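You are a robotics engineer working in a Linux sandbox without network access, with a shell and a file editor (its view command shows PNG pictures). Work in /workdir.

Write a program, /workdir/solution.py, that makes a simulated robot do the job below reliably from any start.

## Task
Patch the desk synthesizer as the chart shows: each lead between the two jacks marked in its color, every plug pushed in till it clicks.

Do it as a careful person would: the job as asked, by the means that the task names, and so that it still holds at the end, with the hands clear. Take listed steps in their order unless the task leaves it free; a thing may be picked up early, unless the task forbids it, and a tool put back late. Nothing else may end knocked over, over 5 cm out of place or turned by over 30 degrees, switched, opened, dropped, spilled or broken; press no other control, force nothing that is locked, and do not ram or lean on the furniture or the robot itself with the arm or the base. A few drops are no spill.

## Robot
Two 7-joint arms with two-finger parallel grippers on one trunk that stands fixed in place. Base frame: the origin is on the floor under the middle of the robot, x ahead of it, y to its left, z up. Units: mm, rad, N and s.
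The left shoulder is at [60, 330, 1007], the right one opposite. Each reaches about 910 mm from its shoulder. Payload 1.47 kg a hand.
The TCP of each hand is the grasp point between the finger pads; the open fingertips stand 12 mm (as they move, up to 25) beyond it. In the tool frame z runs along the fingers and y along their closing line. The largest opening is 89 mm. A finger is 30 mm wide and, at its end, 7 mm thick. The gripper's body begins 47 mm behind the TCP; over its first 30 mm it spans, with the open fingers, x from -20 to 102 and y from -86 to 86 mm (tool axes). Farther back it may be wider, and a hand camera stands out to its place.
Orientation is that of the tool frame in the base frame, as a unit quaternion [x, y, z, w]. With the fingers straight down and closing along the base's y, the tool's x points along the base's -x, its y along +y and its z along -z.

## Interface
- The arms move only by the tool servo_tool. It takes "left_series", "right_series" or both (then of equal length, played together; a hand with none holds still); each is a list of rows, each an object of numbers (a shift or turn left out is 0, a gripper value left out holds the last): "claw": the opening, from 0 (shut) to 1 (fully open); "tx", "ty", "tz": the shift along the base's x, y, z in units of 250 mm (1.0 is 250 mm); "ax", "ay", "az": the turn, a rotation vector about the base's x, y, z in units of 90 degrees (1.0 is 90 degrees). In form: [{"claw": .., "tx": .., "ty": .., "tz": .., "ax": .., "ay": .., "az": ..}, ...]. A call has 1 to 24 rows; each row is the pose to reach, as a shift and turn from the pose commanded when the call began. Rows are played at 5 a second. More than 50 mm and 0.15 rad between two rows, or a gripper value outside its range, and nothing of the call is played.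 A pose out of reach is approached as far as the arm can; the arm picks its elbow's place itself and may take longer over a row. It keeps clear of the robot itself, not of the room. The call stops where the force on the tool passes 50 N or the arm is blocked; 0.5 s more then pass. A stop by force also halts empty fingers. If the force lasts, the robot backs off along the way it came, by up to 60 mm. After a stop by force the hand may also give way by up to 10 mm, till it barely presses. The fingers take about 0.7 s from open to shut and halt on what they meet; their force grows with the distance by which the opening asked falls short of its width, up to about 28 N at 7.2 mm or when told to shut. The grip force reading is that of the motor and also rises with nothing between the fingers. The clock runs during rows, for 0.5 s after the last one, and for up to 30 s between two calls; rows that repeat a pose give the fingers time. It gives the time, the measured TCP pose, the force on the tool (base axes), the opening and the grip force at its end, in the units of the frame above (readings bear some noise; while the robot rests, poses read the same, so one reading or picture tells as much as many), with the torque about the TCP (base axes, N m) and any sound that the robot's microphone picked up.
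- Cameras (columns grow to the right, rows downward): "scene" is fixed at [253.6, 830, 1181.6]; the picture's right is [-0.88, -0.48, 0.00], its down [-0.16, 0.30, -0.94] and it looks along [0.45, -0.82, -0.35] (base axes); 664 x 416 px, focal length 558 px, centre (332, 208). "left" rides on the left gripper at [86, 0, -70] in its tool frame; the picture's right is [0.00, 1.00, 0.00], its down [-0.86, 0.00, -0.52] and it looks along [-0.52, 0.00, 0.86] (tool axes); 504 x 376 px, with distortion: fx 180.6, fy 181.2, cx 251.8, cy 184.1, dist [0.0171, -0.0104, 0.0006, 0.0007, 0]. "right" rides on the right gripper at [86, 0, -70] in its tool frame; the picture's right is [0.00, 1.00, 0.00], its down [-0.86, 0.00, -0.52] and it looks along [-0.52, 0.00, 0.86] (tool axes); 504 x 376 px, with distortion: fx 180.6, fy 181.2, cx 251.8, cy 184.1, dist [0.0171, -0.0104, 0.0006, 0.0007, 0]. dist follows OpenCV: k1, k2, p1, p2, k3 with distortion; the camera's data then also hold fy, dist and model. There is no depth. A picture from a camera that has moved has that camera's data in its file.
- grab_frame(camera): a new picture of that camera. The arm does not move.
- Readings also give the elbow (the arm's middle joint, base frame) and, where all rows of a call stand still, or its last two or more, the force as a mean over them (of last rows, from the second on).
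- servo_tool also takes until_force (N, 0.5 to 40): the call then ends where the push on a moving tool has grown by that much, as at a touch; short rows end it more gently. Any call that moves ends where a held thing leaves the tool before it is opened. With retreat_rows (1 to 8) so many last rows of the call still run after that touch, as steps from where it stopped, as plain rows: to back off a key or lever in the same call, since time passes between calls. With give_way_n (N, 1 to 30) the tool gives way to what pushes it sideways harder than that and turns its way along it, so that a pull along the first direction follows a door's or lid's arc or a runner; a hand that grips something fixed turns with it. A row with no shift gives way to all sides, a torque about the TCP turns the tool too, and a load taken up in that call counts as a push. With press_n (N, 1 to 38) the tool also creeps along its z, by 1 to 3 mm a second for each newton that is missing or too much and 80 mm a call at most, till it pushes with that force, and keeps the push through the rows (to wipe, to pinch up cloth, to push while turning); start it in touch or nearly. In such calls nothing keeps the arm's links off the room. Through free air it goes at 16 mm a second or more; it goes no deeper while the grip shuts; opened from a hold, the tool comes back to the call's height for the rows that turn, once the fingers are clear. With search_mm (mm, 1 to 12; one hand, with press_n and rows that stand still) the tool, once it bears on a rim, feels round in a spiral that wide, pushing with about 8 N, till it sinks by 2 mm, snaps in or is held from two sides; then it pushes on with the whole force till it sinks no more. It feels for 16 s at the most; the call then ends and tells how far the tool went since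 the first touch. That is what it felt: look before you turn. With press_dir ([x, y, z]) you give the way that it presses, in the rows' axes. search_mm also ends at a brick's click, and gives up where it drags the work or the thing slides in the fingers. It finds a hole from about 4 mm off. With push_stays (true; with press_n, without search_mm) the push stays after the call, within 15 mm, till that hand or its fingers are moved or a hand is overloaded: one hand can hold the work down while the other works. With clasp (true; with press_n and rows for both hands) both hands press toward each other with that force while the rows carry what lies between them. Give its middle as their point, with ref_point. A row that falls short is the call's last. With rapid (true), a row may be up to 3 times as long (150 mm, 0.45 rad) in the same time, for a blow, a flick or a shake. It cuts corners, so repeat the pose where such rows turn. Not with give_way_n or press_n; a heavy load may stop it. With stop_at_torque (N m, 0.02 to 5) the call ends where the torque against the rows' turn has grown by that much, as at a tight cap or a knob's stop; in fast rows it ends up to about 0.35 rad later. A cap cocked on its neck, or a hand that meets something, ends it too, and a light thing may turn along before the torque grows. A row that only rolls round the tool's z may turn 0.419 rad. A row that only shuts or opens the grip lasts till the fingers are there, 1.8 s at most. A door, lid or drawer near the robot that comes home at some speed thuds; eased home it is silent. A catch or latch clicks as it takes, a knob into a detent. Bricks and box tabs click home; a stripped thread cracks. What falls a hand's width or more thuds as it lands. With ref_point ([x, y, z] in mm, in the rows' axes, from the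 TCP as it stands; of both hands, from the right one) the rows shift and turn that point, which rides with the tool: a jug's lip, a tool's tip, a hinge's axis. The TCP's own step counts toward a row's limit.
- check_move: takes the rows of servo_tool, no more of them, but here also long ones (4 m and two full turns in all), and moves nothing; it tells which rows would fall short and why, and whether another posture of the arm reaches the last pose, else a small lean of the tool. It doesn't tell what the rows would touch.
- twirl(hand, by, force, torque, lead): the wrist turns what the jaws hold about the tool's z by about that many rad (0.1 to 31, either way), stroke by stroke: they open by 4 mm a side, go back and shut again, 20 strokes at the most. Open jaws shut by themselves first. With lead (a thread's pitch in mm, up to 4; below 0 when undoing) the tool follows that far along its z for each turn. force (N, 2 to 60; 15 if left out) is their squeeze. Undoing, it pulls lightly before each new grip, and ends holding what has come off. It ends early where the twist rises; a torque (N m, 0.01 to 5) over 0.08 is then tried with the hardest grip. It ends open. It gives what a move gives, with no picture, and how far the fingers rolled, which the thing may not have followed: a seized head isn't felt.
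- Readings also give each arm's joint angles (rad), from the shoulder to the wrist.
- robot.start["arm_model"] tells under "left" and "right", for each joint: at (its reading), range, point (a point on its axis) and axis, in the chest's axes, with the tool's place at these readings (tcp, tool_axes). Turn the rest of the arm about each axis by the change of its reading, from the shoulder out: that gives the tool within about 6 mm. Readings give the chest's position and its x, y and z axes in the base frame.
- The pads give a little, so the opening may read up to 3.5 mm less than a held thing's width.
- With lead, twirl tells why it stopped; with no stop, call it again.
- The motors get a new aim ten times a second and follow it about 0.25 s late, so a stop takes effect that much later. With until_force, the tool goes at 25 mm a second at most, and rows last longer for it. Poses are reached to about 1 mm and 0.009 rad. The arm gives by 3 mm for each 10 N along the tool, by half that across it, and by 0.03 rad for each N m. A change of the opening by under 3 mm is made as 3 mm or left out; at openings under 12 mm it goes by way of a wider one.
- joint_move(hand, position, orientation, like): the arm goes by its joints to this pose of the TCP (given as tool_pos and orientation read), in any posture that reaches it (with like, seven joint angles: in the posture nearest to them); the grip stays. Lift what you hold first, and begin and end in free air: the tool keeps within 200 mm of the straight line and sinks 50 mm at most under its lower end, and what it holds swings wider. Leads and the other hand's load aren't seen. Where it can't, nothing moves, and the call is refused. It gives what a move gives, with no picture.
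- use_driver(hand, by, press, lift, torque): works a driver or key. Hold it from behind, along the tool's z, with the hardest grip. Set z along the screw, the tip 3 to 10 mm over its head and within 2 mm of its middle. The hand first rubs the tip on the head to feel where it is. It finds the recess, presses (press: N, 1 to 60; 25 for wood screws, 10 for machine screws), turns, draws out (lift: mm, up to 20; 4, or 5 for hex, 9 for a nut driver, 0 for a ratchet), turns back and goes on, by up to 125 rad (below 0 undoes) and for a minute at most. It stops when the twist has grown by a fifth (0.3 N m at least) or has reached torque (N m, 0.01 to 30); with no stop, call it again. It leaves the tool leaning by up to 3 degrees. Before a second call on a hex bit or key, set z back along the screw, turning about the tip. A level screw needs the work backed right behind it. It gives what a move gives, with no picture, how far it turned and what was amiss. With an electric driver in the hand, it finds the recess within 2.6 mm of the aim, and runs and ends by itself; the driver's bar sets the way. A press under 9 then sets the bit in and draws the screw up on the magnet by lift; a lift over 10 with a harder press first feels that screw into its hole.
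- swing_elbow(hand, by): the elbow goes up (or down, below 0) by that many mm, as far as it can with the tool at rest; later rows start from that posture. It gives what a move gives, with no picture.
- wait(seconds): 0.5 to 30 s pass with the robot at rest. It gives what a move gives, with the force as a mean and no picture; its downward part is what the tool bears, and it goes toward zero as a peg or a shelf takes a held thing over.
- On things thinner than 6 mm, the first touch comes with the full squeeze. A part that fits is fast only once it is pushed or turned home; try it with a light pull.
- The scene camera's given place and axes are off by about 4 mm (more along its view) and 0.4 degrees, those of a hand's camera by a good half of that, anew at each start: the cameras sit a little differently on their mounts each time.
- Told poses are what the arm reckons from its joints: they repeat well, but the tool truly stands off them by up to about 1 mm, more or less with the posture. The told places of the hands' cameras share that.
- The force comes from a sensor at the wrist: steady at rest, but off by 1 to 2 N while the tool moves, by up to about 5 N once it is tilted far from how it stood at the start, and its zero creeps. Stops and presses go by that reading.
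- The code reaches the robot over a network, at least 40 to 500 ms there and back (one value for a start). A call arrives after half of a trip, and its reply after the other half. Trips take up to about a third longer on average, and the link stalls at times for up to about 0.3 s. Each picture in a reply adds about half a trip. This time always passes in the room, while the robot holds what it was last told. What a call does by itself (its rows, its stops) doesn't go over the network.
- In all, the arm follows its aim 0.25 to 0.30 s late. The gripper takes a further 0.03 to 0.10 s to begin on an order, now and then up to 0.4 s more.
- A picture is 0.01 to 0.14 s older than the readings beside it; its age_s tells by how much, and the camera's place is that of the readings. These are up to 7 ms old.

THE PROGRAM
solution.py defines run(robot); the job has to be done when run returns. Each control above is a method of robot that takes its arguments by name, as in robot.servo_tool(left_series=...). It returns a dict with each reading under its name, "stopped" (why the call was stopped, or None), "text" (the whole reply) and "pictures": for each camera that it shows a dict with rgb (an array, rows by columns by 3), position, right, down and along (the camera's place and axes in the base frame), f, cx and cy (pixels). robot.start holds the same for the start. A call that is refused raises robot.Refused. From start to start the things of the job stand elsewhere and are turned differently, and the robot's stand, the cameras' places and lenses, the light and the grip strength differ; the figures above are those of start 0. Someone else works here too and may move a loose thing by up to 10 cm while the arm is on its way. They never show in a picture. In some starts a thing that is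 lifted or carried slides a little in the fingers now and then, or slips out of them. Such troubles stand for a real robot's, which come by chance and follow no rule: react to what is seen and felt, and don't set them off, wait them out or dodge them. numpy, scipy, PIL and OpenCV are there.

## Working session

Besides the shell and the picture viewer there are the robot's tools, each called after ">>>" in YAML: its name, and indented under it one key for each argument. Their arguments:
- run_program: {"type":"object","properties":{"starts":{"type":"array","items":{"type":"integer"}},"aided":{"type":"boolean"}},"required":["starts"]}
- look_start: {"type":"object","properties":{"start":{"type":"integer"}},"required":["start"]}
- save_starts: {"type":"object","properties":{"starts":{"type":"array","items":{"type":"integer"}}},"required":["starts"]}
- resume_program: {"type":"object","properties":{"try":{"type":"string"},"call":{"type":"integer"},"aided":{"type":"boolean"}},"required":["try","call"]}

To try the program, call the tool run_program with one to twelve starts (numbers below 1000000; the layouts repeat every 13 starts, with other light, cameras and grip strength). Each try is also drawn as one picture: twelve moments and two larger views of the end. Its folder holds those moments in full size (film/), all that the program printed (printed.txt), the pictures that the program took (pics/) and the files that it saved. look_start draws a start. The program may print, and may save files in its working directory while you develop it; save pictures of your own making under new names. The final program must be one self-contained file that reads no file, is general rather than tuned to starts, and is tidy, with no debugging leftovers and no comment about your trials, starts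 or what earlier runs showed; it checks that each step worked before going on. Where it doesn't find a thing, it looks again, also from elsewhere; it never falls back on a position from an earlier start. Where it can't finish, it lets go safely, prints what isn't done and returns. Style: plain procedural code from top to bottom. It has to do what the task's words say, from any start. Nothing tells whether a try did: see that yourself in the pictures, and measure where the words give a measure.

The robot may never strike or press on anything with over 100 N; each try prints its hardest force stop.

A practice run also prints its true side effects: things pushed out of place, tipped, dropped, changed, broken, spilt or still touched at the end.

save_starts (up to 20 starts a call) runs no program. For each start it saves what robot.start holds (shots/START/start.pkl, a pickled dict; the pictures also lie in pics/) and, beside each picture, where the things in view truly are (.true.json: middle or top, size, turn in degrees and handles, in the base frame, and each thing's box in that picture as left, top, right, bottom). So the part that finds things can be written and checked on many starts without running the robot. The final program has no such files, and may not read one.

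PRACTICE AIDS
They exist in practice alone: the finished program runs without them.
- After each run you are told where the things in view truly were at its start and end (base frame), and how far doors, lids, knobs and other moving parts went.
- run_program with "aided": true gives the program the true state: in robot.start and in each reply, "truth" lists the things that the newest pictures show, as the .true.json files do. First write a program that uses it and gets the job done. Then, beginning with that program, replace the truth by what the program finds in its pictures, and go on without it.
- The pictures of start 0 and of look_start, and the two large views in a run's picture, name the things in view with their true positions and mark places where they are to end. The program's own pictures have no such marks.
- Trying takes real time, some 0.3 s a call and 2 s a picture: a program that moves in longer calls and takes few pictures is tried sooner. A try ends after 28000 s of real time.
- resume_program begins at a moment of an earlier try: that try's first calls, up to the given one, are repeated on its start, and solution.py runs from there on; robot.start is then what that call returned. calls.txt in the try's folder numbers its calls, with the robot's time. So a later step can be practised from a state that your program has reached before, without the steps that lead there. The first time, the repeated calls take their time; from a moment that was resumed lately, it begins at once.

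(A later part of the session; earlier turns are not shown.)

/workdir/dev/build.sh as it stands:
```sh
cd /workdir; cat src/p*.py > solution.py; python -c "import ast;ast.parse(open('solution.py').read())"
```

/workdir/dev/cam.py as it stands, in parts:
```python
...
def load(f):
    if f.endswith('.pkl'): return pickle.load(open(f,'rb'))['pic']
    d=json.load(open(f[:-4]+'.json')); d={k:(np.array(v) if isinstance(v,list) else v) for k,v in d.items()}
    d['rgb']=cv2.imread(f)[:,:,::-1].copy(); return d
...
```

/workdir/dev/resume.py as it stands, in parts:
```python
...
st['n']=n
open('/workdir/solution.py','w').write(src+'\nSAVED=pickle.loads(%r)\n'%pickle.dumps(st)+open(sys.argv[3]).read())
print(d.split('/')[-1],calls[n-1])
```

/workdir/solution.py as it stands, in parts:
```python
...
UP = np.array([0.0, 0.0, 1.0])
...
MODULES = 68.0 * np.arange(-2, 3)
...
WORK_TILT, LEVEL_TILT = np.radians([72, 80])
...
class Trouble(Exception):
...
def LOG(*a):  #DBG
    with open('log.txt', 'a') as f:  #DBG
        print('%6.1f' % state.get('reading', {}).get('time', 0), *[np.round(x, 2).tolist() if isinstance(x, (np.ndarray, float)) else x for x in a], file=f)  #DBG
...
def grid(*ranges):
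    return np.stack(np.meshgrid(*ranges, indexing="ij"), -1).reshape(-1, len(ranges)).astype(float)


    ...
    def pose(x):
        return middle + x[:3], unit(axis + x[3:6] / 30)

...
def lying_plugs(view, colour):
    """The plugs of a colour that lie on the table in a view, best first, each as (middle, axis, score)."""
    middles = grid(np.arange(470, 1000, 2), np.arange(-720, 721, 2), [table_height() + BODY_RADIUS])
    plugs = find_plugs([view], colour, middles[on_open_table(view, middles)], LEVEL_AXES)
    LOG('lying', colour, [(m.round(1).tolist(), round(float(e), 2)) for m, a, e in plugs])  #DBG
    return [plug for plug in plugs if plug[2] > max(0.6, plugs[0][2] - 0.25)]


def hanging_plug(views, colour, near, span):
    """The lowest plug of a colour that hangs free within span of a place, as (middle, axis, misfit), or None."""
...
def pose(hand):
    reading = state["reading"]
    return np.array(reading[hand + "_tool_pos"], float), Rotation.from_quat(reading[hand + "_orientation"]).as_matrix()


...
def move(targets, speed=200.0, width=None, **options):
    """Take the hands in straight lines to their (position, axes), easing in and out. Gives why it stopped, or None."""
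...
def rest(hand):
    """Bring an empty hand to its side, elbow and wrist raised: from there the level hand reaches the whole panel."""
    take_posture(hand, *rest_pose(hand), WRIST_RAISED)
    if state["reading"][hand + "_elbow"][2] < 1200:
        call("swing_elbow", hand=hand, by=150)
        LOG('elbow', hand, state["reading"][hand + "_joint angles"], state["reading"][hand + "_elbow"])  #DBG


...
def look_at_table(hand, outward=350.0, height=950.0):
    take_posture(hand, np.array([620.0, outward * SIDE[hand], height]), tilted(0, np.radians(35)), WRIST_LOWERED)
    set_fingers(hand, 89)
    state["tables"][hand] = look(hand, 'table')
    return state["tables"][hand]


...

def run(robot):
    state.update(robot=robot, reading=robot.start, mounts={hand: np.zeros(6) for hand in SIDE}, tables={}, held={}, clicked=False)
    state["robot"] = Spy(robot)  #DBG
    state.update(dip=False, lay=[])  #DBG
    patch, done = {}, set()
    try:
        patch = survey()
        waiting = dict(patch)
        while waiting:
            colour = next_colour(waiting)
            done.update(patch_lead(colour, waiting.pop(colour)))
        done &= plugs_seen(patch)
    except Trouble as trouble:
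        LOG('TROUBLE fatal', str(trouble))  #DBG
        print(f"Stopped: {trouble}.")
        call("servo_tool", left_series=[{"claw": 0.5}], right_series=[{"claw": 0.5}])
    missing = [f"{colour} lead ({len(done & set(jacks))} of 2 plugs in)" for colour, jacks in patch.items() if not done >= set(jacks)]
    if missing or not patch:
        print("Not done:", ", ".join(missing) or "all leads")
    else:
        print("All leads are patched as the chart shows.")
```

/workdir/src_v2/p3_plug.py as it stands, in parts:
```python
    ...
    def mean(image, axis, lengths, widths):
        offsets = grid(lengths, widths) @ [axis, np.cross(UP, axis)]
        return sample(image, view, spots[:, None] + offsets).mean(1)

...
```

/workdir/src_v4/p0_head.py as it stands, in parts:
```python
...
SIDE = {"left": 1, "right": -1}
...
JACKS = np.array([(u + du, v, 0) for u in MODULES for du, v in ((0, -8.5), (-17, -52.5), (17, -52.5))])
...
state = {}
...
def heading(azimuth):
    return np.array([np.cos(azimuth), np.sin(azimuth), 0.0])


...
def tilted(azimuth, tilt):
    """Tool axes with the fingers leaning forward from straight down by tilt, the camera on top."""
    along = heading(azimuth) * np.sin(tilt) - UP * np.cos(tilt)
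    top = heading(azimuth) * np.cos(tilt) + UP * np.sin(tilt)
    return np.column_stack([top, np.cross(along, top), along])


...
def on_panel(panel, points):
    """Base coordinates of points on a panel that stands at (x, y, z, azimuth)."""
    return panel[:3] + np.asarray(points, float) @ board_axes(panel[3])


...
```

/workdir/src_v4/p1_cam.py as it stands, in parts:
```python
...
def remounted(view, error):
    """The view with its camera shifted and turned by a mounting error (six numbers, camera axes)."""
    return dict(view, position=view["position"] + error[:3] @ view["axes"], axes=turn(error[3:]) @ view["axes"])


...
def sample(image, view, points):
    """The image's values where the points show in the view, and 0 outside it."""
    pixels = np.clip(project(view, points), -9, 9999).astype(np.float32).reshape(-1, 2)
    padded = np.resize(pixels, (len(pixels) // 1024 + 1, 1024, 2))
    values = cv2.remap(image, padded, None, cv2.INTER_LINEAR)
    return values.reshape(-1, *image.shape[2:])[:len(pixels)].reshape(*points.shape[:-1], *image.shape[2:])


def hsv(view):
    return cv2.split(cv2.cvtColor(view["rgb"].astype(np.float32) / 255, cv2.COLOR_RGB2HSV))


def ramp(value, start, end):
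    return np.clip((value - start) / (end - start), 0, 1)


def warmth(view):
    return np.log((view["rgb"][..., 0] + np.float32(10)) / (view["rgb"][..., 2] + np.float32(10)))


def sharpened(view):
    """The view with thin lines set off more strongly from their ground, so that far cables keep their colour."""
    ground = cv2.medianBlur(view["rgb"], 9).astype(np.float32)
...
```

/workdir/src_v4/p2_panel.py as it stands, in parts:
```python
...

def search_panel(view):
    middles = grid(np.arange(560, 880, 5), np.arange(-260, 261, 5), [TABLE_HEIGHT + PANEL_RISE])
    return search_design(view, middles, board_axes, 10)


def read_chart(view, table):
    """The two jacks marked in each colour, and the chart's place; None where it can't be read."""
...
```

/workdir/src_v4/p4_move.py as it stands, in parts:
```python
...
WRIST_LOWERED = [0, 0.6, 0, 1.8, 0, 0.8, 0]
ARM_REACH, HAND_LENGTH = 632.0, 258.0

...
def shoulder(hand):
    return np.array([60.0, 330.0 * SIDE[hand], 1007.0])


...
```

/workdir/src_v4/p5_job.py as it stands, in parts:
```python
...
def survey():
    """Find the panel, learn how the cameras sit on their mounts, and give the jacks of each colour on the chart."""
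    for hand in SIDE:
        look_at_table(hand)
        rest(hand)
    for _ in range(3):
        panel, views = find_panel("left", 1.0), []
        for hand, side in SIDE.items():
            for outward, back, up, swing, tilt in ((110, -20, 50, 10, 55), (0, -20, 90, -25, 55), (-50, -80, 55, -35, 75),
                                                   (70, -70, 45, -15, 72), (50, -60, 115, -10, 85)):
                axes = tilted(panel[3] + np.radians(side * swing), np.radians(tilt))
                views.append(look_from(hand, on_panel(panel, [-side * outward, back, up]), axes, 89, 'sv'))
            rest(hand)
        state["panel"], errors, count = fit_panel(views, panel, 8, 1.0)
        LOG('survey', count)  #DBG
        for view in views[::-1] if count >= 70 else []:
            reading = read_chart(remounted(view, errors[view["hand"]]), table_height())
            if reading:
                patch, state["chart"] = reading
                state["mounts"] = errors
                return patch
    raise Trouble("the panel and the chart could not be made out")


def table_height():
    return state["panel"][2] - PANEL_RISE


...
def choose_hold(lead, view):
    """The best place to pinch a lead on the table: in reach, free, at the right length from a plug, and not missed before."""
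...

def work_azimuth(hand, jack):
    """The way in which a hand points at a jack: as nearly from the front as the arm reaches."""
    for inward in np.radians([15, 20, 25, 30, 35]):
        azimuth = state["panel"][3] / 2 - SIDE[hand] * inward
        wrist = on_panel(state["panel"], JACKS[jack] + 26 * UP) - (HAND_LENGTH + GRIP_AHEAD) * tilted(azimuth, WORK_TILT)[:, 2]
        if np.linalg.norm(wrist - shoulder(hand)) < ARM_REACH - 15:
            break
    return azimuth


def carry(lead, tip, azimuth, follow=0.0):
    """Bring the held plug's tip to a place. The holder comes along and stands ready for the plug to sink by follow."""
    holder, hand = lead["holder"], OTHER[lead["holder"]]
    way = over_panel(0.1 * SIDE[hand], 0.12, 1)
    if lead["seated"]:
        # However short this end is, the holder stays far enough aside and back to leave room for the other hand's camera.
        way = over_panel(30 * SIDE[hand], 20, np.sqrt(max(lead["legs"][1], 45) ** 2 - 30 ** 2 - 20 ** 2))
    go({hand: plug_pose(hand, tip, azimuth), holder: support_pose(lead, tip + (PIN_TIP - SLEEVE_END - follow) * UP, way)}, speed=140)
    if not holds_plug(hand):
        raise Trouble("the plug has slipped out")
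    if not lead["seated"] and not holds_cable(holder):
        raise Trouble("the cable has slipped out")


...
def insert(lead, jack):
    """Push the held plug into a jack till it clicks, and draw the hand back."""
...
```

```bash
cd /workdir/dev && cat > t21.py <<'EOF'
import sys,glob,pickle,re
sys.path.insert(0,'/workdir')
import numpy as np, solution as S
P=pickle.load(open('panels.pkl','rb'))
def gap(hand,pos,along):
    D=pos-247*along-S.shoulder(hand); a=D@along; return np.hypot(a,np.linalg.norm(D-a*along)+76)
for bound in (630,638,645):
  print(bound)
  for l in sorted(P):
    S.state['panel']=P[l]; out=[]
    for hand,js in (('left',(12,11)),('right',(1,))):
        for j in js:
            az0=S.work_azimuth(hand,j); g0=gap(hand,S.on_panel(P[l],S.JACKS[j]+26*S.UP)-10*S.heading(az0),S.tilted(az0,S.WORK_TILT)[:,2])
            for inw in np.arange(15,51,2):
                az=P[l][3]/2-S.SIDE[hand]*np.radians(inw); al=S.tilted(az,S.WORK_TILT)[:,2]
                pos=S.on_panel(P[l],S.JACKS[j]+26*S.UP)-10*S.heading(az)
                if gap(hand,pos,al)<bound: break
            out.append('%s%d: old rel %d/%d new rel %d/%d'%(hand[0],j,np.degrees(az0-P[l][3]),g0,np.degrees(az-P[l][3]),gap(hand,pos,al)))
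    print(l,' | '.join(out))
EOF
python t21.py; cd ..; for s in 54 63 57 56 55 58; do echo == $s; grep -A14 "above_yellow" runs/038_start$s/log.txt | head -14 | grep "down\|search\|push" | cut -c1-100 | head -4; done; for s in 55 58 53; do echo == $s; grep -A14 "above_red" runs/038_start$s/log.txt | head -14 | grep "down\|search\|push" | cut -c1-100| head -4; done
```

```text
630
0 l12: old rel -10/627 new rel -10/627 | l11: old rel -10/561 new rel -10/561 | r1: old rel 19/610 new rel 19/610
1 l12: old rel -18/610 new rel -18/610 | l11: old rel -18/543 new rel -18/543 | r1: old rel 11/633 new rel 13/626
2 l12: old rel -24/660 new rel -36/629 | l11: old rel -14/629 new rel -14/629 | r1: old rel 15/515 new rel 15/515
3 l12: old rel -13/551 new rel -13/551 | l11: old rel -13/485 new rel -13/485 | r1: old rel 16/651 new rel 22/629
4 l12: old rel -14/645 new rel -20/624 | l11: old rel -14/579 new rel -14/579 | r1: old rel 15/559 new rel 15/559
5 l12: old rel -25/643 new rel -44/657 | l11: old rel -10/618 new rel -10/618 | r1: old rel 19/586 new rel 19/586
6 l12: old rel -9/583 new rel -9/583 | l11: old rel -9/517 new rel -9/517 | r1: old rel 20/651 new rel 26/629
7 l12: old rel -16/616 new rel -16/616 | l11: old rel -16/550 new rel -16/550 | r1: old rel 13/596 new rel 13/596
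8 l12: old rel -10/656 new rel -18/629 | l11: old rel -10/590 new rel -10/590 | r1: old rel 19/538 new rel 19/538
9 l12: old rel -15/664 new rel -27/625 | l11: old rel -15/598 new rel -15/598 | r1: old rel 14/556 new rel 14/556
10 l12: old rel -14/586 new rel -14/586 | l11: old rel -14/520 new rel -14/520 | r1: old rel 15/596 new rel 15/596
11 l12: old rel -26/656 new rel -36/626 | l11: old rel -16/628 new rel -16/628 | r1: old rel 13/486 new rel 13/486
12 l12: old rel -29/650 new rel -48/647 | l11: old rel -14/630 new rel -16/623 | r1: old rel 15/549 new rel 15/549
638
0 l12: old rel -10/627 new rel -10/627 | l11: old rel -10/561 new rel -10/561 | r1: old rel 19/610 new rel 19/610
1 l12: old rel -18/610 new rel -18/610 | l11: old rel -18/543 new rel -18/543 | r1: old rel 11/633 new rel 11/633
2 l12: old rel -24/660 new rel -32/637 | l11: old rel -14/629 new rel -14/629 | r1: old rel 15/515 new rel 15/515
3 l12: old rel -13/551 new rel -13/551 | l11: old rel -13/485 new rel -13/485 | r1: old rel 16/651 new rel 20/636
4 l12: old rel -14/645 new rel -18/631 | l11: old rel -14/579 new rel -14/579 | r1: old rel 15/559 new rel 15/559
5 l12: old rel -25/643 new rel -30/636 | l11: old rel -10/618 new rel -10/618 | r1: old rel 19/586 new rel 19/586
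6 l12: old rel -9/583 new rel -9/583 | l11: old rel -9/517 new rel -9/517 | r1: old rel 20/651 new rel 24/636
7 l12: old rel -16/616 new rel -16/616 | l11: old rel -16/550 new rel -16/550 | r1: old rel 13/596 new rel 13/596
8 l12: old rel -10/656 new rel -16/635 | l11: old rel -10/590 new rel -10/590 | r1: old rel 19/538 new rel 19/538
9 l12: old rel -15/664 new rel -23/637 | l11: old rel -15/598 new rel -15/598 | r1: old rel 14/556 new rel 14/556
10 l12: old rel -14/586 new rel -14/586 | l11: old rel -14/520 new rel -14/520 | r1: old rel 15/596 new rel 15/596
11 l12: old rel -26/656 new rel -32/637 | l11: old rel -16/628 new rel -16/628 | r1: old rel 13/486 new rel 13/486
12 l12: old rel -29/650 new rel -36/636 | l11: old rel -14/630 new rel -14/630 | r1: old rel 15/549 new rel 15/549
645
0 l12: old rel -10/627 new rel -10/627 | l11: old rel -10/561 new rel -10/561 | r1: old rel 19/610 new rel 19/610
1 l12: old rel -18/610 new rel -18/610 | l11: old rel -18/543 new rel -18/543 | r1: old rel 11/633 new rel 11/633
2 l12: old rel -24/660 new rel -30/642 | l11: old rel -14/629 new rel -14/629 | r1: old rel 15/515 new rel 15/515
3 l12: old rel -13/551 new rel -13/551 | l11: old rel -13/485 new rel -13/485 | r1: old rel 16/651 new rel 18/644
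4 l12: old rel -14/645 new rel -16/638 | l11: old rel -14/579 new rel -14/579 | r1: old rel 15/559 new rel 15/559
5 l12: old rel -25/643 new rel -26/641 | l11: old rel -10/618 new rel -10/618 | r1: old rel 19/586 new rel 19/586
6 l12: old rel -9/583 new rel -9/583 | l11: old rel -9/517 new rel -9/517 | r1: old rel 20/651 new rel 22/644
7 l12: old rel -16/616 new rel -16/616 | l11: old rel -16/550 new rel -16/550 | r1: old rel 13/596 new rel 13/596
8 l12: old rel -10/656 new rel -14/642 | l11: old rel -10/590 new rel -10/590 | r1: old rel 19/538 new rel 19/538
9 l12: old rel -15/664 new rel -21/643 | l11: old rel -15/598 new rel -15/598 | r1: old rel 14/556 new rel 14/556
10 l12: old rel -14/586 new rel -14/586 | l11: old rel -14/520 new rel -14/520 | r1: old rel 15/596 new rel 15/596
11 l12: old rel -26/656 new rel -30/643 | l11: old rel -16/628 new rel -16/628 | r1: old rel 13/486 new rel 13/486
12 l12: old rel -29/650 new rel -32/643 | l11: old rel -14/630 new rel -14/630 | r1: old rel 15/549 new rel 15/549
== 54
 668.9 down [1.22, -0.58, 10.14] [4.1, -2.3, -0.1]
 670.0 push [1.22, -0.58, 9.74] [2.8, -0.9, 2.6]
 671.2 push [1.42, -0.58, 6.54] [-0.1, 1.4, 4.4]
 672.4 push [1.52, -0.78, 6.04] [-3.6, 4.2, 8.0]
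== 63
 533.1 down [1.32, 0.07, 9.99] [2.6, -1.3, 2.4]
 534.1 push [1.22, -0.03, 6.69] [1.9, -0.6, 3.3]
 535.1 push [1.22, -0.03, 5.89] [-2.2, 2.6, 6.4]
 536.4 push [0.92, -0.13, 4.89] [-1.0, 3.2, 8.7]
== 57
 663.8 down [0.98, -0.92, 11.6] [1.1, -0.8, 4.2]
 665.1 push [1.88, -1.22, 7.1] [3.6, -2.7, 2.4]
 666.4 push [1.78, -1.52, 5.3] [0.7, -0.6, 4.1]
 667.7 push [1.98, -1.52, 4.0] [-1.1, 1.6, 6.7]
== 56
 523.3 down [0.17, -0.05, 10.28] [-1.2, 1.2, 4.3]
 524.3 push [0.17, 0.05, 8.98] [-0.8, 1.0, 6.5]
 525.3 push [0.07, -0.05, 6.08] [-0.9, 0.4, 7.0]
 526.3 push [-0.03, -0.05, 5.68] [-2.5, 2.2, 10.5]
== 55
 688.5 down [-0.25, 0.35, 14.1] [0.2, 0.4, 0.3]
 692.6 search [1.65, -0.35, 5.9] [-0.2, 0.1, 1.4]
 693.7 push [1.55, -0.25, 5.8] [-1.7, 1.1, 4.6]
 694.8 push [1.45, -0.25, 5.6] [-3.6, 2.4, 9.3]
== 58
 549.5 down [1.32, -0.66, 10.51] [1.7, -1.0, 3.8]
 550.5 push [1.32, -0.76, 9.51] [-1.2, 1.8, 7.3]
 551.5 push [1.22, -0.56, 6.81] [-0.2, 0.2, 7.4]
 552.5 push [1.02, -0.46, 6.11] [-1.9, 1.7, 11.2]
== 55
 425.0 down [0.36, 1.43, 9.76] [-0.5, 1.9, 2.5]
 426.1 push [0.26, 1.33, 8.46] [-0.2, 1.1, 5.1]
 427.4 push [0.06, 1.23, 5.56] [-0.3, 1.0, 6.3]
 428.4 push [0.26, 1.23, 4.76] [-1.7, -1.5, 8.7]
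== 58
 403.2 down [0.61, -0.12, 10.07] [1.8, 1.0, 3.3]
 404.2 push [0.51, -0.02, 6.77] [-0.3, -1.4, 4.5]
 405.2 push [0.41, 0.08, 6.27] [-2.4, -2.8, 7.4]
 406.2 push [0.31, -0.02, 5.47] [-0.7, -1.9, 9.3]
== 53
 521.6 down [0.6, -0.6, 9.59] [-0.3, -1.8, 4.7]
 523.1 push [0.4, -0.7, 6.59] [0.0, -1.9, 4.5]
 524.5 push [0.1, -0.7, 5.79] [-0.6, -1.1, 7.4]
 525.8 push [-0.0, -0.7, 5.29] [-1.4, -1.9, 9.8]
```

```bash
cd /workdir/dev && cat > t22.py <<'EOF'
import sys,pickle
sys.path.insert(0,'/workdir')
import numpy as np, solution as S
P=pickle.load(open('panels.pkl','rb'))
def D(p,h,j): return np.linalg.norm(S.on_panel(p,S.JACKS[j]+26*S.UP)-S.shoulder(h))
print([(l,round(D(P[l],'left',12)),round(D(P[l],'right',1))) for l in sorted(P)])
r=np.random.default_rng(0)
for ymax in (60,120):
    X=np.column_stack([r.uniform(660,740,4000),r.uniform(-120,ymax,4000),np.full(4000,796.5),np.radians(r.uniform(-12,12,4000))])
    d=np.array([max(D(p,'left',12),D(p,'right',1)) for p in X])
    print(ymax,[(t,round(np.mean(d>t),3)) for t in (860,870,880,890,900,910,920)])
for n in range(0,13):
    import os
    f=f'/workdir/shots/{n}/start.pkl'
    if os.path.exists(f):
        s=pickle.load(open(f,'rb')); print(n,s.get('chest position'),np.round(s['pictures']['scene']['position']),np.round(s['left_tool_pos']),np.round(s['right_tool_pos']))
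EOF
python t22.py; ls ../shots/5 ../shots/5/pics; cat ../shots/5/pics/*scene*.true.json | head -c 1500
```

```text
[(0, 824, 787), (1, 805, 816), (2, 865, 713), (3, 754, 811), (4, 824, 745), (5, 877, 779), (6, 790, 815), (7, 803, 776), (8, 834, 722), (9, 844, 748), (10, 774, 764), (11, 852, 686), (12, 875, 749)]
60 [(860, np.float64(0.198)), (870, np.float64(0.128)), (880, np.float64(0.077)), (890, np.float64(0.041)), (900, np.float64(0.014)), (910, np.float64(0.006)), (920, np.float64(0.0))]
120 [(860, np.float64(0.206)), (870, np.float64(0.131)), (880, np.float64(0.072)), (890, np.float64(0.034)), (900, np.float64(0.014)), (910, np.float64(0.003)), (920, np.float64(0.0))]
0 [-0.0, 0.0, 1007.0] [ 254.  830. 1182.] [ 403.  228. 1068.] [ 358. -598. 1043.]
1 [0.1, 0.0, 1007.1] [ 278.  928. 1150.] [ 413.  209. 1054.] [ 384.  -76. 1094.]
2 [0.2, -0.1, 1007.2] [  49. -715. 2106.] [ 372.  581. 1081.] [ 332. -624. 1066.]
3 [0.1, -0.1, 1007.1] [-200. -535. 2032.] [ 305.  647. 1056.] [ 393. -552. 1065.]
4 [-0.0, -0.0, 1006.9] [ 245.  840. 1103.] [ 412.  211. 1064.] [ 358. -598. 1050.]
5 [-0.0, -0.1, 1007.0] [ 426.  499. 1724.] [ 430.  170. 1031.] [ 339. -618. 1060.]
6 [-0.2, -0.2, 1006.9] [ 246.  558. 1875.] [ 335.  621. 1095.] [ 460. -658. 1106.]
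7 [0.0, 0.0, 1006.9] [ 485.  896. 1627.] [ 339.  617. 1094.] [ 422. -189. 1062.]
8 [-0.1, 0.0, 1007.0] [ 142. -609. 1779.] [ 466.  649. 1020.] [ 329. -627.  999.]
9 [-0.0, -0.1, 1007.2] [ 430. -147. 1806.] [ 430.  172. 1012.] [ 411. -213. 1099.]
10 [-0.0, -0.2, 1007.1] [ 365.  938. 1087.] [ 446.  279. 1023.] [ 458. -658. 1103.]
11 [0.1, -0.0, 1007.1] [ 623.  726. 1510.] [ 431.  169. 1042.] [ 329. -627. 1044.]
12 [-0.1, -0.2, 1007.0] [ 564. -676. 1690.] [ 435.  160. 1051.] [ 424. -186. 1012.]
../shots/5:
pics
start.pkl

../shots/5/pics:
000_left.json
000_left.png
000_left.true.json
000_right.json
000_right.png
000_right.true.json
000_scene.json
000_scene.png
000_scene.true.json
{"time_s": 0.0, "things": [{"name": "red patch lead", "centre": [584.0, 282.0, 746.0], "corners": [[518.0, 298.0, 742.0], [652.0, 238.0, 746.0], [658.0, 272.0, 747.0], [529.0, 320.0, 744.0]], "top_z": 752.0, "box": [289, 325, 337, 381]}, {"name": "red plug", "centre": [682.0, 273.0, 746.0], "size": [12.0, 12.0, 51.0], "yaw": 93.0, "tilt": 89, "foot_top_z": [739.0, 753.0], "box": [271, 327, 290, 337]}, {"name": "red plug", "centre": [671.0, 224.0, 746.0], "size": [12.0, 12.0, 51.0], "yaw": 53.0, "tilt": 89, "foot_top_z": [740.0, 752.0], "box": [290, 307, 299, 326]}, {"name": "blue patch lead", "centre": [719.0, -439.0, 743.0], "corners": [[655.0, -413.0, 742.0], [778.0, -499.0, 746.0], [799.0, -465.0, 746.0], [669.0, -389.0, 742.0]], "top_z": 746.0, "box": [360, 121, 394, 153]}, {"name": "blue plug", "centre": [819.0, -477.0, 746.0], "size": [12.0, 12.0, 51.0], "yaw": -121.0, "tilt": 90, "foot_top_z": [740.0, 752.0], "box": [352, 117, 361, 126]}, {"name": "blue plug", "centre": [798.0, -511.0, 746.0], "size": [12.0, 12.0, 51.0], "yaw": -121.0, "tilt": 90, "foot_top_z": [740.0, 752.0], "box": [361, 112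, 370, 121]}, {"name": "green patch lead", "centre": [656.0, 216.0, 743.0], "corners": [[593.0, 231.0, 742.0], [718.0, 163.0, 746.0], [739.0, 198.0, 746.0], [605.0, 260.0, 742.0]], "top_z": 746.0, "box": [276, 288, 322, 342]}, {"name": "green plug", "centre": [760.0, 188.0, 746.0], "size": [12.0, 12.0, 51.0], "yaw": -116.0, "tilt": 90, "foot_top_z": [740.0, 752.0], "box": [265, 28
```

```bash
cd /workdir && sh dev/build.sh && python - <<'EOF'
s=open('/workdir/solution.py').read()
a=s.index('def run(robot):')
s=s[:a]+'''def run(robot):
    state.update(robot=robot, reading=robot.start, mounts={hand: np.zeros(6) for hand in SIDE}, tables={}, held={}, clicked=False)
    for h in SIDE:
        look_at_table(h); rest(h)
    h='left'
    for dist in (850, 870, 885, 895, 905):
        flat = np.sqrt(dist**2-185**2)
        plug = shoulder(h) + flat*heading(np.radians(-41)) - 185*UP
        for az in (20, 25, 30, 35, 41):
            rest(h)
            a = -np.radians(az)
            move({h: (np.array([645.,-30,1020]), tilted(-0.7, WORK_TILT))}, width=12)
            out = []
            for off in ([-80, 0, 80], [0, 0, 65], [0, 0, 27], [0, 0, 0]):
                t = plug - 10*heading(a) + off
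                n = 0
                for _ in range(2):
                    move({h: (t, tilted(a, WORK_TILT))}, speed=140); n += 1
                    m = np.linalg.norm(pose(h)[0]-t)
                    if m < 3: break
                out.append('%d:%.1f' % (n, m))
            LOG('reach', dist, az, out, np.array(state['reading'][h+'_joint angles']))
            move({h: (pose(h)[0] + [-60, 40, 120], pose(h)[1])})
'''
open('/workdir/solution.py','w').write(s)
EOF
```

```text
(no output)
```

>>> run_program:
  starts: [3]
  aided: true

```text
start 3: the program ran to its end; ended at 523 s after 191 calls; force stops 0; side effects: none; picture: runs/039_start3/film.png
truly, at the start (base frame, mm): red patch lead middle [693.0, 405.0, 744.0]; red plug middle [797.0, 412.0, 746.0], turned -97.0 degrees; red plug middle [797.0, 378.0, 746.0], turned -96.0 degrees; blue patch lead middle [713.0, -221.0, 743.0]; blue plug middle [820.0, -219.0, 746.0], turned -100.0 degrees; blue plug middle [813.0, -259.0, 746.0], turned -100.0 degrees; green patch lead middle [628.0, 276.0, 743.0]; green plug middle [719.0, 331.0, 746.0], turned -70.0 degrees; green plug middle [733.0, 293.0, 746.0], turned -70.0 degrees; yellow patch lead middle [601.0, -219.0, 743.0]; yellow plug middle [699.0, -177.0, 746.0], turned -79.0 degrees; yellow plug middle [708.0, -217.0, 746.0], turned -76.0 degrees; orange patch lead middle [598.0, 436.0, 743.0]; orange plug middle [687.0, 506.0, 746.0], turned -63.0 degrees; orange plug middle [695.0, 461.0, 747.0], turned -55.0 degrees; purple patch lead middle [614.0, -314.0, 743.0]
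truly, at the end (base frame, mm): red patch lead middle [693.0, 405.0, 744.0]; red plug middle [797.0, 412.0, 746.0], turned -97.0 degrees; red plug middle [797.0, 378.0, 746.0], turned -96.0 degrees; blue patch lead middle [713.0, -221.0, 743.0]; blue plug middle [820.0, -219.0, 746.0], turned -100.0 degrees; blue plug middle [813.0, -259.0, 746.0], turned -100.0 degrees; green patch lead middle [628.0, 276.0, 743.0]; green plug middle [719.0, 331.0, 746.0], turned -70.0 degrees; green plug middle [733.0, 293.0, 746.0], turned -70.0 degrees; yellow patch lead middle [601.0, -219.0, 743.0]; yellow plug middle [699.0, -177.0, 746.0], turned -79.0 degrees; yellow plug middle [708.0, -217.0, 746.0], turned -76.0 degrees; orange patch lead middle [598.0, 436.0, 743.0]; orange plug middle [687.0, 506.0, 746.0], turned -63.0 degrees; orange plug middle [695.0, 461.0, 747.0], turned -55.0 degrees; purple patch lead middle [614.0, -314.0, 743.0]
```

```bash
cd /workdir && sh dev/build.sh; grep "reach\| ! \|refused" runs/039_start3/log.txt | cut -c1-170
```

```text
  42.3 reach 850 20 ['1:0.5', '1:1.5', '1:0.5', '1:0.6'] [1.36, 1.62, -1.05, 1.05, 1.36, -0.16, -0.02]
  61.3 reach 850 25 ['1:0.9', '1:0.5', '1:1.1', '1:1.2'] [1.2, 1.39, -0.67, 1.21, 0.65, -0.41, 0.23]
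  80.5 reach 850 30 ['1:0.4', '1:0.8', '1:0.9', '1:0.4'] [1.09, 1.32, -0.53, 1.26, 0.38, -0.51, 0.29]
  99.5 reach 850 35 ['1:0.5', '1:0.7', '1:0.8', '1:0.4'] [0.99, 1.28, -0.43, 1.27, 0.18, -0.57, 0.32]
 118.4 reach 850 41 ['1:0.3', '1:1.0', '1:0.8', '1:1.4'] [0.87, 1.26, -0.32, 1.25, -0.08, -0.61, 0.37]
 138.0 reach 870 20 ['1:0.5', '1:0.2', '1:0.4', '1:0.7'] [1.31, 1.65, -1.14, 1.03, 0.88, -0.1, 0.52]
 159.9 reach 870 25 ['1:0.8', '1:1.2', '1:0.9', '1:1.0'] [1.14, 1.57, -0.71, 0.76, 1.45, -0.27, -0.52]
 179.2 reach 870 30 ['1:1.0', '1:0.5', '1:0.5', '1:0.8'] [0.94, 1.38, -0.22, 0.98, 0.67, -0.47, -0.29]
 198.7 reach 870 35 ['1:0.7', '1:0.6', '1:1.0', '1:1.1'] [0.86, 1.33, -0.17, 1.08, 0.3, -0.5, -0.04]
 218.0 reach 870 41 ['1:0.4', '1:0.4', '1:0.5', '1:0.9'] [0.77, 1.32, -0.14, 1.1, -0.05, -0.53, 0.18]
 237.1 reach 885 20 ['1:1.2', '1:1.1', '1:1.0', '1:0.8'] [1.25, 1.74, -1.3, 0.89, 0.96, -0.01, 0.58]
 259.8 reach 885 25 ['1:0.4', '1:0.5', '1:0.5', '1:0.5'] [1.18, 1.64, -1.0, 0.85, 0.96, -0.16, 0.25]
 278.8 reach 885 30 ['1:0.5', '1:0.8', '1:1.2', '1:1.0'] [1.06, 1.49, -0.66, 0.94, 0.49, -0.33, 0.31]
 298.1 reach 885 35 ['1:0.4', '1:0.5', '1:0.7', '1:0.6'] [0.94, 1.42, -0.45, 0.97, 0.2, -0.42, 0.32]
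 317.8 reach 885 41 ['1:1.2', '1:0.4', '1:0.7', '1:0.6'] [0.81, 1.4, -0.28, 0.95, -0.09, -0.46, 0.36]
 337.4 reach 895 20 ['1:0.3', '1:0.7', '1:0.3', '1:0.8'] [1.19, 1.74, -1.32, 0.81, 0.78, 0.02, 0.74]
 360.3 reach 895 25 ['1:0.6', '1:1.2', '1:0.6', '1:0.6'] [1.14, 1.68, -1.1, 0.8, 0.79, -0.11, 0.49]
 380.0 reach 895 30 ['1:1.1', '1:0.2', '1:0.6', '1:0.9'] [1.04, 1.56, -0.75, 0.82, 0.51, -0.26, 0.38]
 399.6 reach 895 35 ['1:0.5', '1:0.9', '1:0.5', '1:0.7'] [0.91, 1.48, -0.47, 0.84, 0.2, -0.36, 0.34]
 419.1 reach 895 41 ['1:0.5', '1:0.3', '1:1.2', '1:0.9'] [0.79, 1.46, -0.28, 0.83, -0.12, -0.4, 0.4]
 439.0 reach 905 20 ['1:0.4', '1:0.7', '1:1.0', '1:0.9'] [1.11, 1.77, -1.39, 0.68, 0.7, 0.07, 0.88]
 461.8 reach 905 25 ['1:0.1', '1:0.8', '1:0.5', '1:0.6'] [1.07, 1.8, -1.4, 0.6, 1.08, 0.03, 0.48]
 481.8 reach 905 30 ['1:1.1', '1:0.7', '1:0.6', '1:0.7'] [1.0, 1.7, -0.98, 0.57, 0.87, -0.12, 0.24]
 501.5 reach 905 35 ['1:1.2', '1:0.7', '1:0.4', '1:0.7'] [0.87, 1.59, -0.41, 0.6, 0.47, -0.24, 0.02]
 520.9 reach 905 41 ['1:1.0', '1:1.2', '1:1.1', '1:1.0'] [0.72, 1.54, -0.02, 0.65, -0.02, -0.3, 0.04]
```

```bash
cd /workdir && python - <<'EOF'
p='src/p1_cam.py'; s=open(p).read()
s=s.replace('''def hsv(view):
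    return cv2.split(cv2.cvtColor(view["rgb"].astype(np.float32) / 255, cv2.COLOR_RGB2HSV))


def ramp(value, start, end):
    return np.clip((value - start) / (end - start), 0, 1)
''','''def ramp(value, start, end):
    return np.clip((value - start) / (end - start), 0, 1)


def hsv(view):
    """Hue, saturation and value without the camera's colour cast. What is burnt out stays so."""
    gains = 1 / state["casts"][view["hand"]]
    rgb = view["rgb"] * (gains + (1 - gains) * ramp(view["rgb"].astype(np.float32), 235, 255))
    return cv2.split(cv2.cvtColor(np.minimum(rgb / 255, 1).astype(np.float32), cv2.COLOR_RGB2HSV))
''')
open(p,'w').write(s)
p='src/p2_panel.py'; s=open(p).read()
s=s.replace('''def search_panel(view):''','''def colour_cast(views, panel):
    """Red, green and blue of the panel's grey stripes in a camera's views, with green as 1."""
    stripes = on_panel(panel, grid(np.add.outer(MODULES[::2], np.arange(-28, 29, 7)).ravel(), np.arange(-70, 71, 5), [0]))
    greys = np.vstack([sample(view["rgb"].astype(np.float32), view, stripes) for view in views])
    greys = greys[(greys.min(1) > 20) & (greys.max(1) < 250)]
    greys = greys[greys[:, 1] >= np.median(greys[:, 1])]
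    return np.median(greys / greys[:, 1:2], 0)


def search_panel(view):''')
open(p,'w').write(s)
p='src/p5_job.py'; s=open(p).read()
s=s.replace('''        for view in views[::-1] if count >= 70 else []:
''','''        if count < 70:
            continue
        state["casts"] = {hand: colour_cast([view for view in views if view["hand"] == hand], state["panel"]) for hand in SIDE}
        LOG('casts', *state["casts"].values())  #DBG
        for view in views[::-1]:
''')
s=s.replace('learn how the cameras sit on their mounts, and give','learn how the cameras sit and see colours, and give')
a=s.index('def work_azimuth'); b=s.index('def carry')
s=s[:a]+'''def work_azimuth(hand, jack):
    """The way in which a hand points at a jack: as nearly from the front as the arm reaches with its wrist bent."""
    way = on_panel(state["panel"], JACKS[jack] + 26 * UP) - shoulder(hand)
    for inward in np.radians(np.arange(15, 46, 2)):
        azimuth = state["panel"][3] / 2 - SIDE[hand] * inward
        along = tilted(azimuth, WORK_TILT)[:, 2]
        reach = np.hypot(way @ along - HAND_LENGTH, np.linalg.norm(np.cross(way, along)) + WRIST_OFFSET)
        if reach < ARM_REACH or SIDE[hand] * (azimuth - np.arctan2(way[1], way[0])) < 0.2:
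            break
    return azimuth


'''+s[b:]
open(p,'w').write(s)
p='src/p4_move.py'; s=open(p).read()
s=s.replace("ARM_REACH, HAND_LENGTH = 632.0, 258.0","# From the shoulder to the wrist, and from there to the TCP: along the fingers and across them.\nARM_REACH, HAND_LENGTH, WRIST_OFFSET = 632.0, 258.0, 76.0")
open(p,'w').write(s)
EOF
sh dev/build.sh; nproc; cat > dev/wb2.py <<'EOF'
# offline: lying plugs, holds and hanging fits with and without white balance
import sys,glob,pickle,re,numpy as np
sys.path.insert(0,'/workdir')
import solution as S
from multiprocessing import Pool
S.LOG=lambda *a:None
ld=lambda f:pickle.load(open(f,'rb'))
def job(d):
    fs=sorted(glob.glob(d+'/*.pkl')); V=[ld(f) for f in fs[:22]]; st=V[-1]['st']
    S.state.update(panel=st['panel'],chart=st['chart'])
    sv=[v for v,f in zip(V,fs) if '_sv' in f]
    casts={h:S.colour_cast([v for v in sv if v['hand']==h],st['panel']) for h in S.SIDE}
    L=open(d+'/log.txt').read().split('\n'); out=[d[-11:]+' '+str({h[0]:np.round(c[[0,2]],2).tolist() for h,c in casts.items()})]
    res={}
    for name,c in (('raw',{h:np.ones(3) for h in S.SIDE}),('wb',casts)):
        S.state['casts']=c; o=[]; o2=[]
        for hand,cols in (('left',('red','green','orange')),('right',('blue','yellow','purple'))):
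            v=S.remounted(V[0 if hand=='left' else 1],st['mounts'][hand])
            for col in cols:
                pl=S.lying_plugs(v,col); h=S.choose_hold({'colour':col,'missed':[]},v)
                o.append('%s %s m%.2f'%(col[0],'/'.join('%.2f'%p[2] for p in pl),h['merit']))
        seen=set()
        for i,l in enumerate(L):
            m=re.search(r'hanging (\w+) \[([^]]*)\]',l)
            if m and 'close' in L[i-1] and m.group(1) not in seen:
                seen.add(m.group(1)); n=int(L[i-1].split()[2]); vs=[ld(glob.glob(d+'/%03d_*.pkl'%k)[0]) for k in (n-2,n-1,n)]
                mid=np.array([float(x) for x in m.group(2).split(',')])
                p=S.hanging_plug(vs,m.group(1),mid,(12,12,9))
                o2.append('%s %s'%(m.group(1)[0],'%.3f'%p[2] if p else 'NONE'))
        ch=[S.read_chart(S.remounted(v,st['mounts'][v['hand']]),S.table_height()) is not None for v in sv[::-5]]
        out.append('  %3s '%name+' | '.join(o)+'  || '+' '.join(o2)+' '+str(ch))
    return '\n'.join(out)
if __name__=='__main__':
    ds=sorted(sum([glob.glob('/workdir/runs/%s_start*'%a) for a in sys.argv[1:]],[]))
    with Pool(4) as p:
        for r in p.imap(job,ds): print(r,flush=True)
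EOF
time OMP_NUM_THREADS=1 python dev/wb2.py 038
```

```text
2
038_start52 {'l': [1.0199999809265137, 0.9700000286102295], 'r': [1.0, 0.9700000286102295]}
  raw r 1.00/1.00 m0.91 | g 0.98/0.98 m0.90 | o 1.00/0.99 m0.75 | b 1.00/1.00 m0.90 | y 1.00/0.97 m0.58 | p 0.95/0.95 m0.95  || g 0.032 b 0.023 r 0.034 y 0.036 p 0.032 o 0.033 [True, True]
   wb r 1.00/1.00 m0.91 | g 0.98/0.98 m0.88 | o 1.00/0.99 m0.74 | b 1.00/1.00 m0.90 | y 1.00/0.98 m0.61 | p 0.96/0.95 m0.95  || g 0.030 b 0.032 r 0.034 y 0.035 p 0.030 o 0.036 [True, True]
038_start53 {'l': [1.0399999618530273, 0.9100000262260437], 'r': [1.0199999809265137, 0.9200000166893005]}
  raw r 1.00/1.00 m0.92 | g 1.00/1.00 m0.44 | o 0.99/0.99 m0.67 | b 0.98/0.96 m0.92 | y 0.96/0.96 m0.34 | p 0.94/0.89 m0.92  || g 0.020 b 0.020 r 0.025 y 0.015 p 0.030 o 0.033 [True, True]
   wb r 1.00/1.00 m0.93 | g 1.00/1.00 m0.46 | o 0.98/0.98 m0.63 | b 1.00/0.99 m0.94 | y 0.96/0.96 m0.29 | p 0.97/0.93 m0.92  || g 0.022 b 0.018 r 0.033 y 0.018 p 0.029 o 0.034 [True, True]
038_start54 {'l': [1.0399999618530273, 0.9599999785423279], 'r': [1.0199999809265137, 0.9800000190734863]}
  raw r 1.00/1.00 m0.89 | g 1.00/1.00 m-0.02 | o 0.99/0.99 m0.63 | b 1.00/0.99 m0.93 | y 0.97/0.96 m0.58 | p 1.00/0.99 m0.94  || g 0.034 b 0.031 r 0.026 y 0.033 p 0.022 o 0.028 [True, True]
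   wb r 1.00/0.99 m0.84 | g 0.99/0.99 m-0.03 | o 0.99/0.99 m0.63 | b 1.00/1.00 m0.93 | y 0.96/0.94 m0.54 | p 1.00/0.99 m0.92  || g 0.031 b 0.033 r 0.026 y 0.038 p 0.023 o 0.032 [True, True]
038_start55 {'l': [0.9800000190734863, 0.9399999976158142], 'r': [1.0199999809265137, 0.949999988079071]}
  raw r 0.99/0.98 m0.92 | g 1.00/1.00 m0.39 | o 0.97/0.94 m0.60 | b 1.00/0.99 m0.55 | y 1.00/0.99 m0.56 | p 0.97/0.96 m0.94  || g 0.022 b 0.021 r 0.026 y 0.019 p 0.018 o 0.029 [True, True]
   wb r 1.00/1.00 m0.92 | g 0.99/0.99 m0.39 | o 0.96/0.93 m0.60 | b 1.00/1.00 m0.41 | y 1.00/0.98 m0.51 | p 0.98/0.98 m0.97  || g 0.023 b 0.022 r 0.027 y 0.020 p 0.020 o 0.030 [True, True]
038_start56 {'l': [0.9800000190734863, 0.9700000286102295], 'r': [0.9900000095367432, 0.9599999785423279]}
  raw r 0.99/0.99 m0.74 | g 1.00/1.00 m0.97 | o 1.00/0.99 m0.63 | b 0.94/0.93 m0.95 | y 0.99/0.99 m0.60 | p 1.00/0.99 m0.91  || g 0.032 b 0.066 r 0.028 y 0.041 p 0.026 o 0.020 [True, True]
   wb r 0.99/0.99 m0.62 | g 0.99/0.99 m0.94 | o 1.00/0.99 m0.63 | b 0.96/0.94 m0.95 | y 1.00/1.00 m0.69 | p 1.00/0.99 m0.92  || g 0.029 b 0.066 r 0.030 y 0.043 p 0.026 o 0.022 [True, True]
038_start57 {'l': [1.059999942779541, 0.9200000166893005], 'r': [1.0499999523162842, 0.949999988079071]}
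  raw r 0.98/0.97 m0.72 | g 0.98/0.97 m0.74 | o 1.00/0.99 m-0.20 | b 0.99/0.98 m0.91 | y 0.97/0.97 m0.79 | p 0.99/0.95 m0.48  || g 0.025 b 0.020 r 0.027 y 0.040 p 0.032 o 0.016 [True, True]
   wb r 0.97/0.94 m0.67 | g 0.99/0.98 m0.74 | o 0.99/0.99 m-0.19 | b 1.00/1.00 m0.94 | y 0.99/0.94 m0.65 | p 0.99/0.97 m0.32  || g 0.023 b 0.019 r 0.025 y 0.037 p 0.030 o 0.018 [True, True]
038_start58 {'l': [1.0099999904632568, 0.949999988079071], 'r': [1.0099999904632568, 0.9399999976158142]}
  raw r 0.99/0.97 m0.92 | g 1.00/0.99 m-0.14 | o 0.99/0.99 m0.62 | b 0.99/0.98 m0.89 | y 1.00/0.98 m0.30 | p 1.00/0.99 m0.95  || g 0.031 b 0.025 r 0.022 y 0.021 p 0.022 o 0.036 [True, True]
   wb r 0.99/0.97 m0.88 | g 0.99/0.97 m-0.17 | o 0.99/0.99 m0.59 | b 1.00/1.00 m0.90 | y 1.00/0.99 m0.32 | p 1.00/0.99 m0.95  || g 0.028 b 0.024 r 0.022 y 0.021 p 0.021 o 0.039 [True, True]
038_start59 {'l': [1.0700000524520874, 0.8700000047683716], 'r': [1.0700000524520874, 0.8700000047683716]}
  raw r 0.99/0.99 m0.40 | g 1.00/0.98 m0.38 | o 1.00/1.00 m0.74 | b 0.94/0.91 m0.64 | y 1.00/1.00 m0.69 | p 0.95/0.91 m0.80  || g 0.028 b 0.022 r 0.022 y 0.020 p 0.026 o 0.029 [True, True]
   wb r 1.00/0.99 m0.38 | g 0.99/0.97 m0.34 | o 1.00/1.00 m0.70 | b 1.00/0.99 m0.83 | y 1.00/1.00 m0.53 | p 1.00/0.99 m0.88  || g 0.025 b 0.018 r 0.021 y 0.022 p 0.019 o 0.029 [True, True]
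038_start60 {'l': [0.949999988079071, 0.9700000286102295], 'r': [1.1399999856948853, 0.8700000047683716]}
  raw r 1.00/1.00 m-0.52 | g 1.00/1.00 m-0.03 | o 0.97/0.96 m0.53 | b 0.91/0.90 m0.81 | y 0.64/0.62 m-0.04 | p 0.97/0.88 m0.22  || g 0.047 b 0.024 r 0.045 y 0.055 p 0.024 o 0.052 [True, True]
   wb r 1.00/1.00 m-0.72 | g 1.00/1.00 m-0.02 | o 0.97/0.96 m0.54 | b 0.99/0.98 m0.82 | y 0.99/0.98 m0.67 | p 1.00/1.00 m0.10  || g 0.045 b 0.024 r 0.047 y 0.032 p 0.025 o 0.042 [True, True]
038_start61 {'l': [1.0299999713897705, 0.8999999761581421], 'r': [1.0499999523162842, 0.8700000047683716]}
  raw r 0.99/0.99 m0.94 | g 1.00/1.00 m0.82 | o 0.97/0.96 m0.63 | b 0.92/0.90 m0.85 | y 1.00/0.99 m0.50 | p 0.97/0.94 m0.96  || g 0.042 b 0.030 r 0.030 y 0.041 p 0.020 o 0.027 [True, True]
   wb r 1.00/1.00 m0.90 | g 1.00/0.99 m0.80 | o 0.98/0.97 m0.64 | b 0.98/0.97 m0.85 | y 0.99/0.97 m0.10 | p 0.99/0.99 m0.95  || g 0.033 b 0.029 r 0.028 y 0.044 p 0.018 o 0.033 [True, True]
038_start62 {'l': [1.2599999904632568, 0.8700000047683716], 'r': [1.0299999713897705, 0.9300000071525574]}
  raw r 1.00/1.00 m0.65 | g 0.80/0.80 m0.07 | o 1.00/0.99 m0.63 | b 0.99/0.97 m0.82 | y 0.99/0.97 m0.38 | p 0.96/0.95 m0.94  || g 0.027 b 0.026 r 0.021 [True, False]
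   wb r 1.00/1.00 m0.66 | g 0.99/0.99 m0.35 | o 0.99/0.96 m0.58 | b 1.00/1.00 m0.91 | y 0.99/0.98 m-0.25 | p 0.98/0.98 m0.94  || g 0.025 b 0.023 r 0.024 [True, True]
038_start63 {'l': [1.0399999618530273, 0.9300000071525574], 'r': [1.0299999713897705, 0.9300000071525574]}
  raw r 0.98/0.97 m0.95 | g 1.00/0.98 m0.96 | o 0.97/0.93 m0.31 | b 1.00/1.00 m0.88 | y 1.00/1.00 m0.60 | p 0.93/0.69 m0.90  || g 0.024 b 0.034 r 0.026 y 0.050 p 0.020 o 0.018 [True, True]
   wb r 0.98/0.97 m0.94 | g 0.99/0.99 m0.92 | o 0.97/0.94 m0.34 | b 1.00/1.00 m0.84 | y 1.00/1.00 m0.53 | p 0.93 m0.88  || g 0.021 b 0.031 r 0.025 y 0.043 p 0.016 o 0.021 [True, True]
real	1m38.971s
user	3m8.324s
sys	0m2.617s
```

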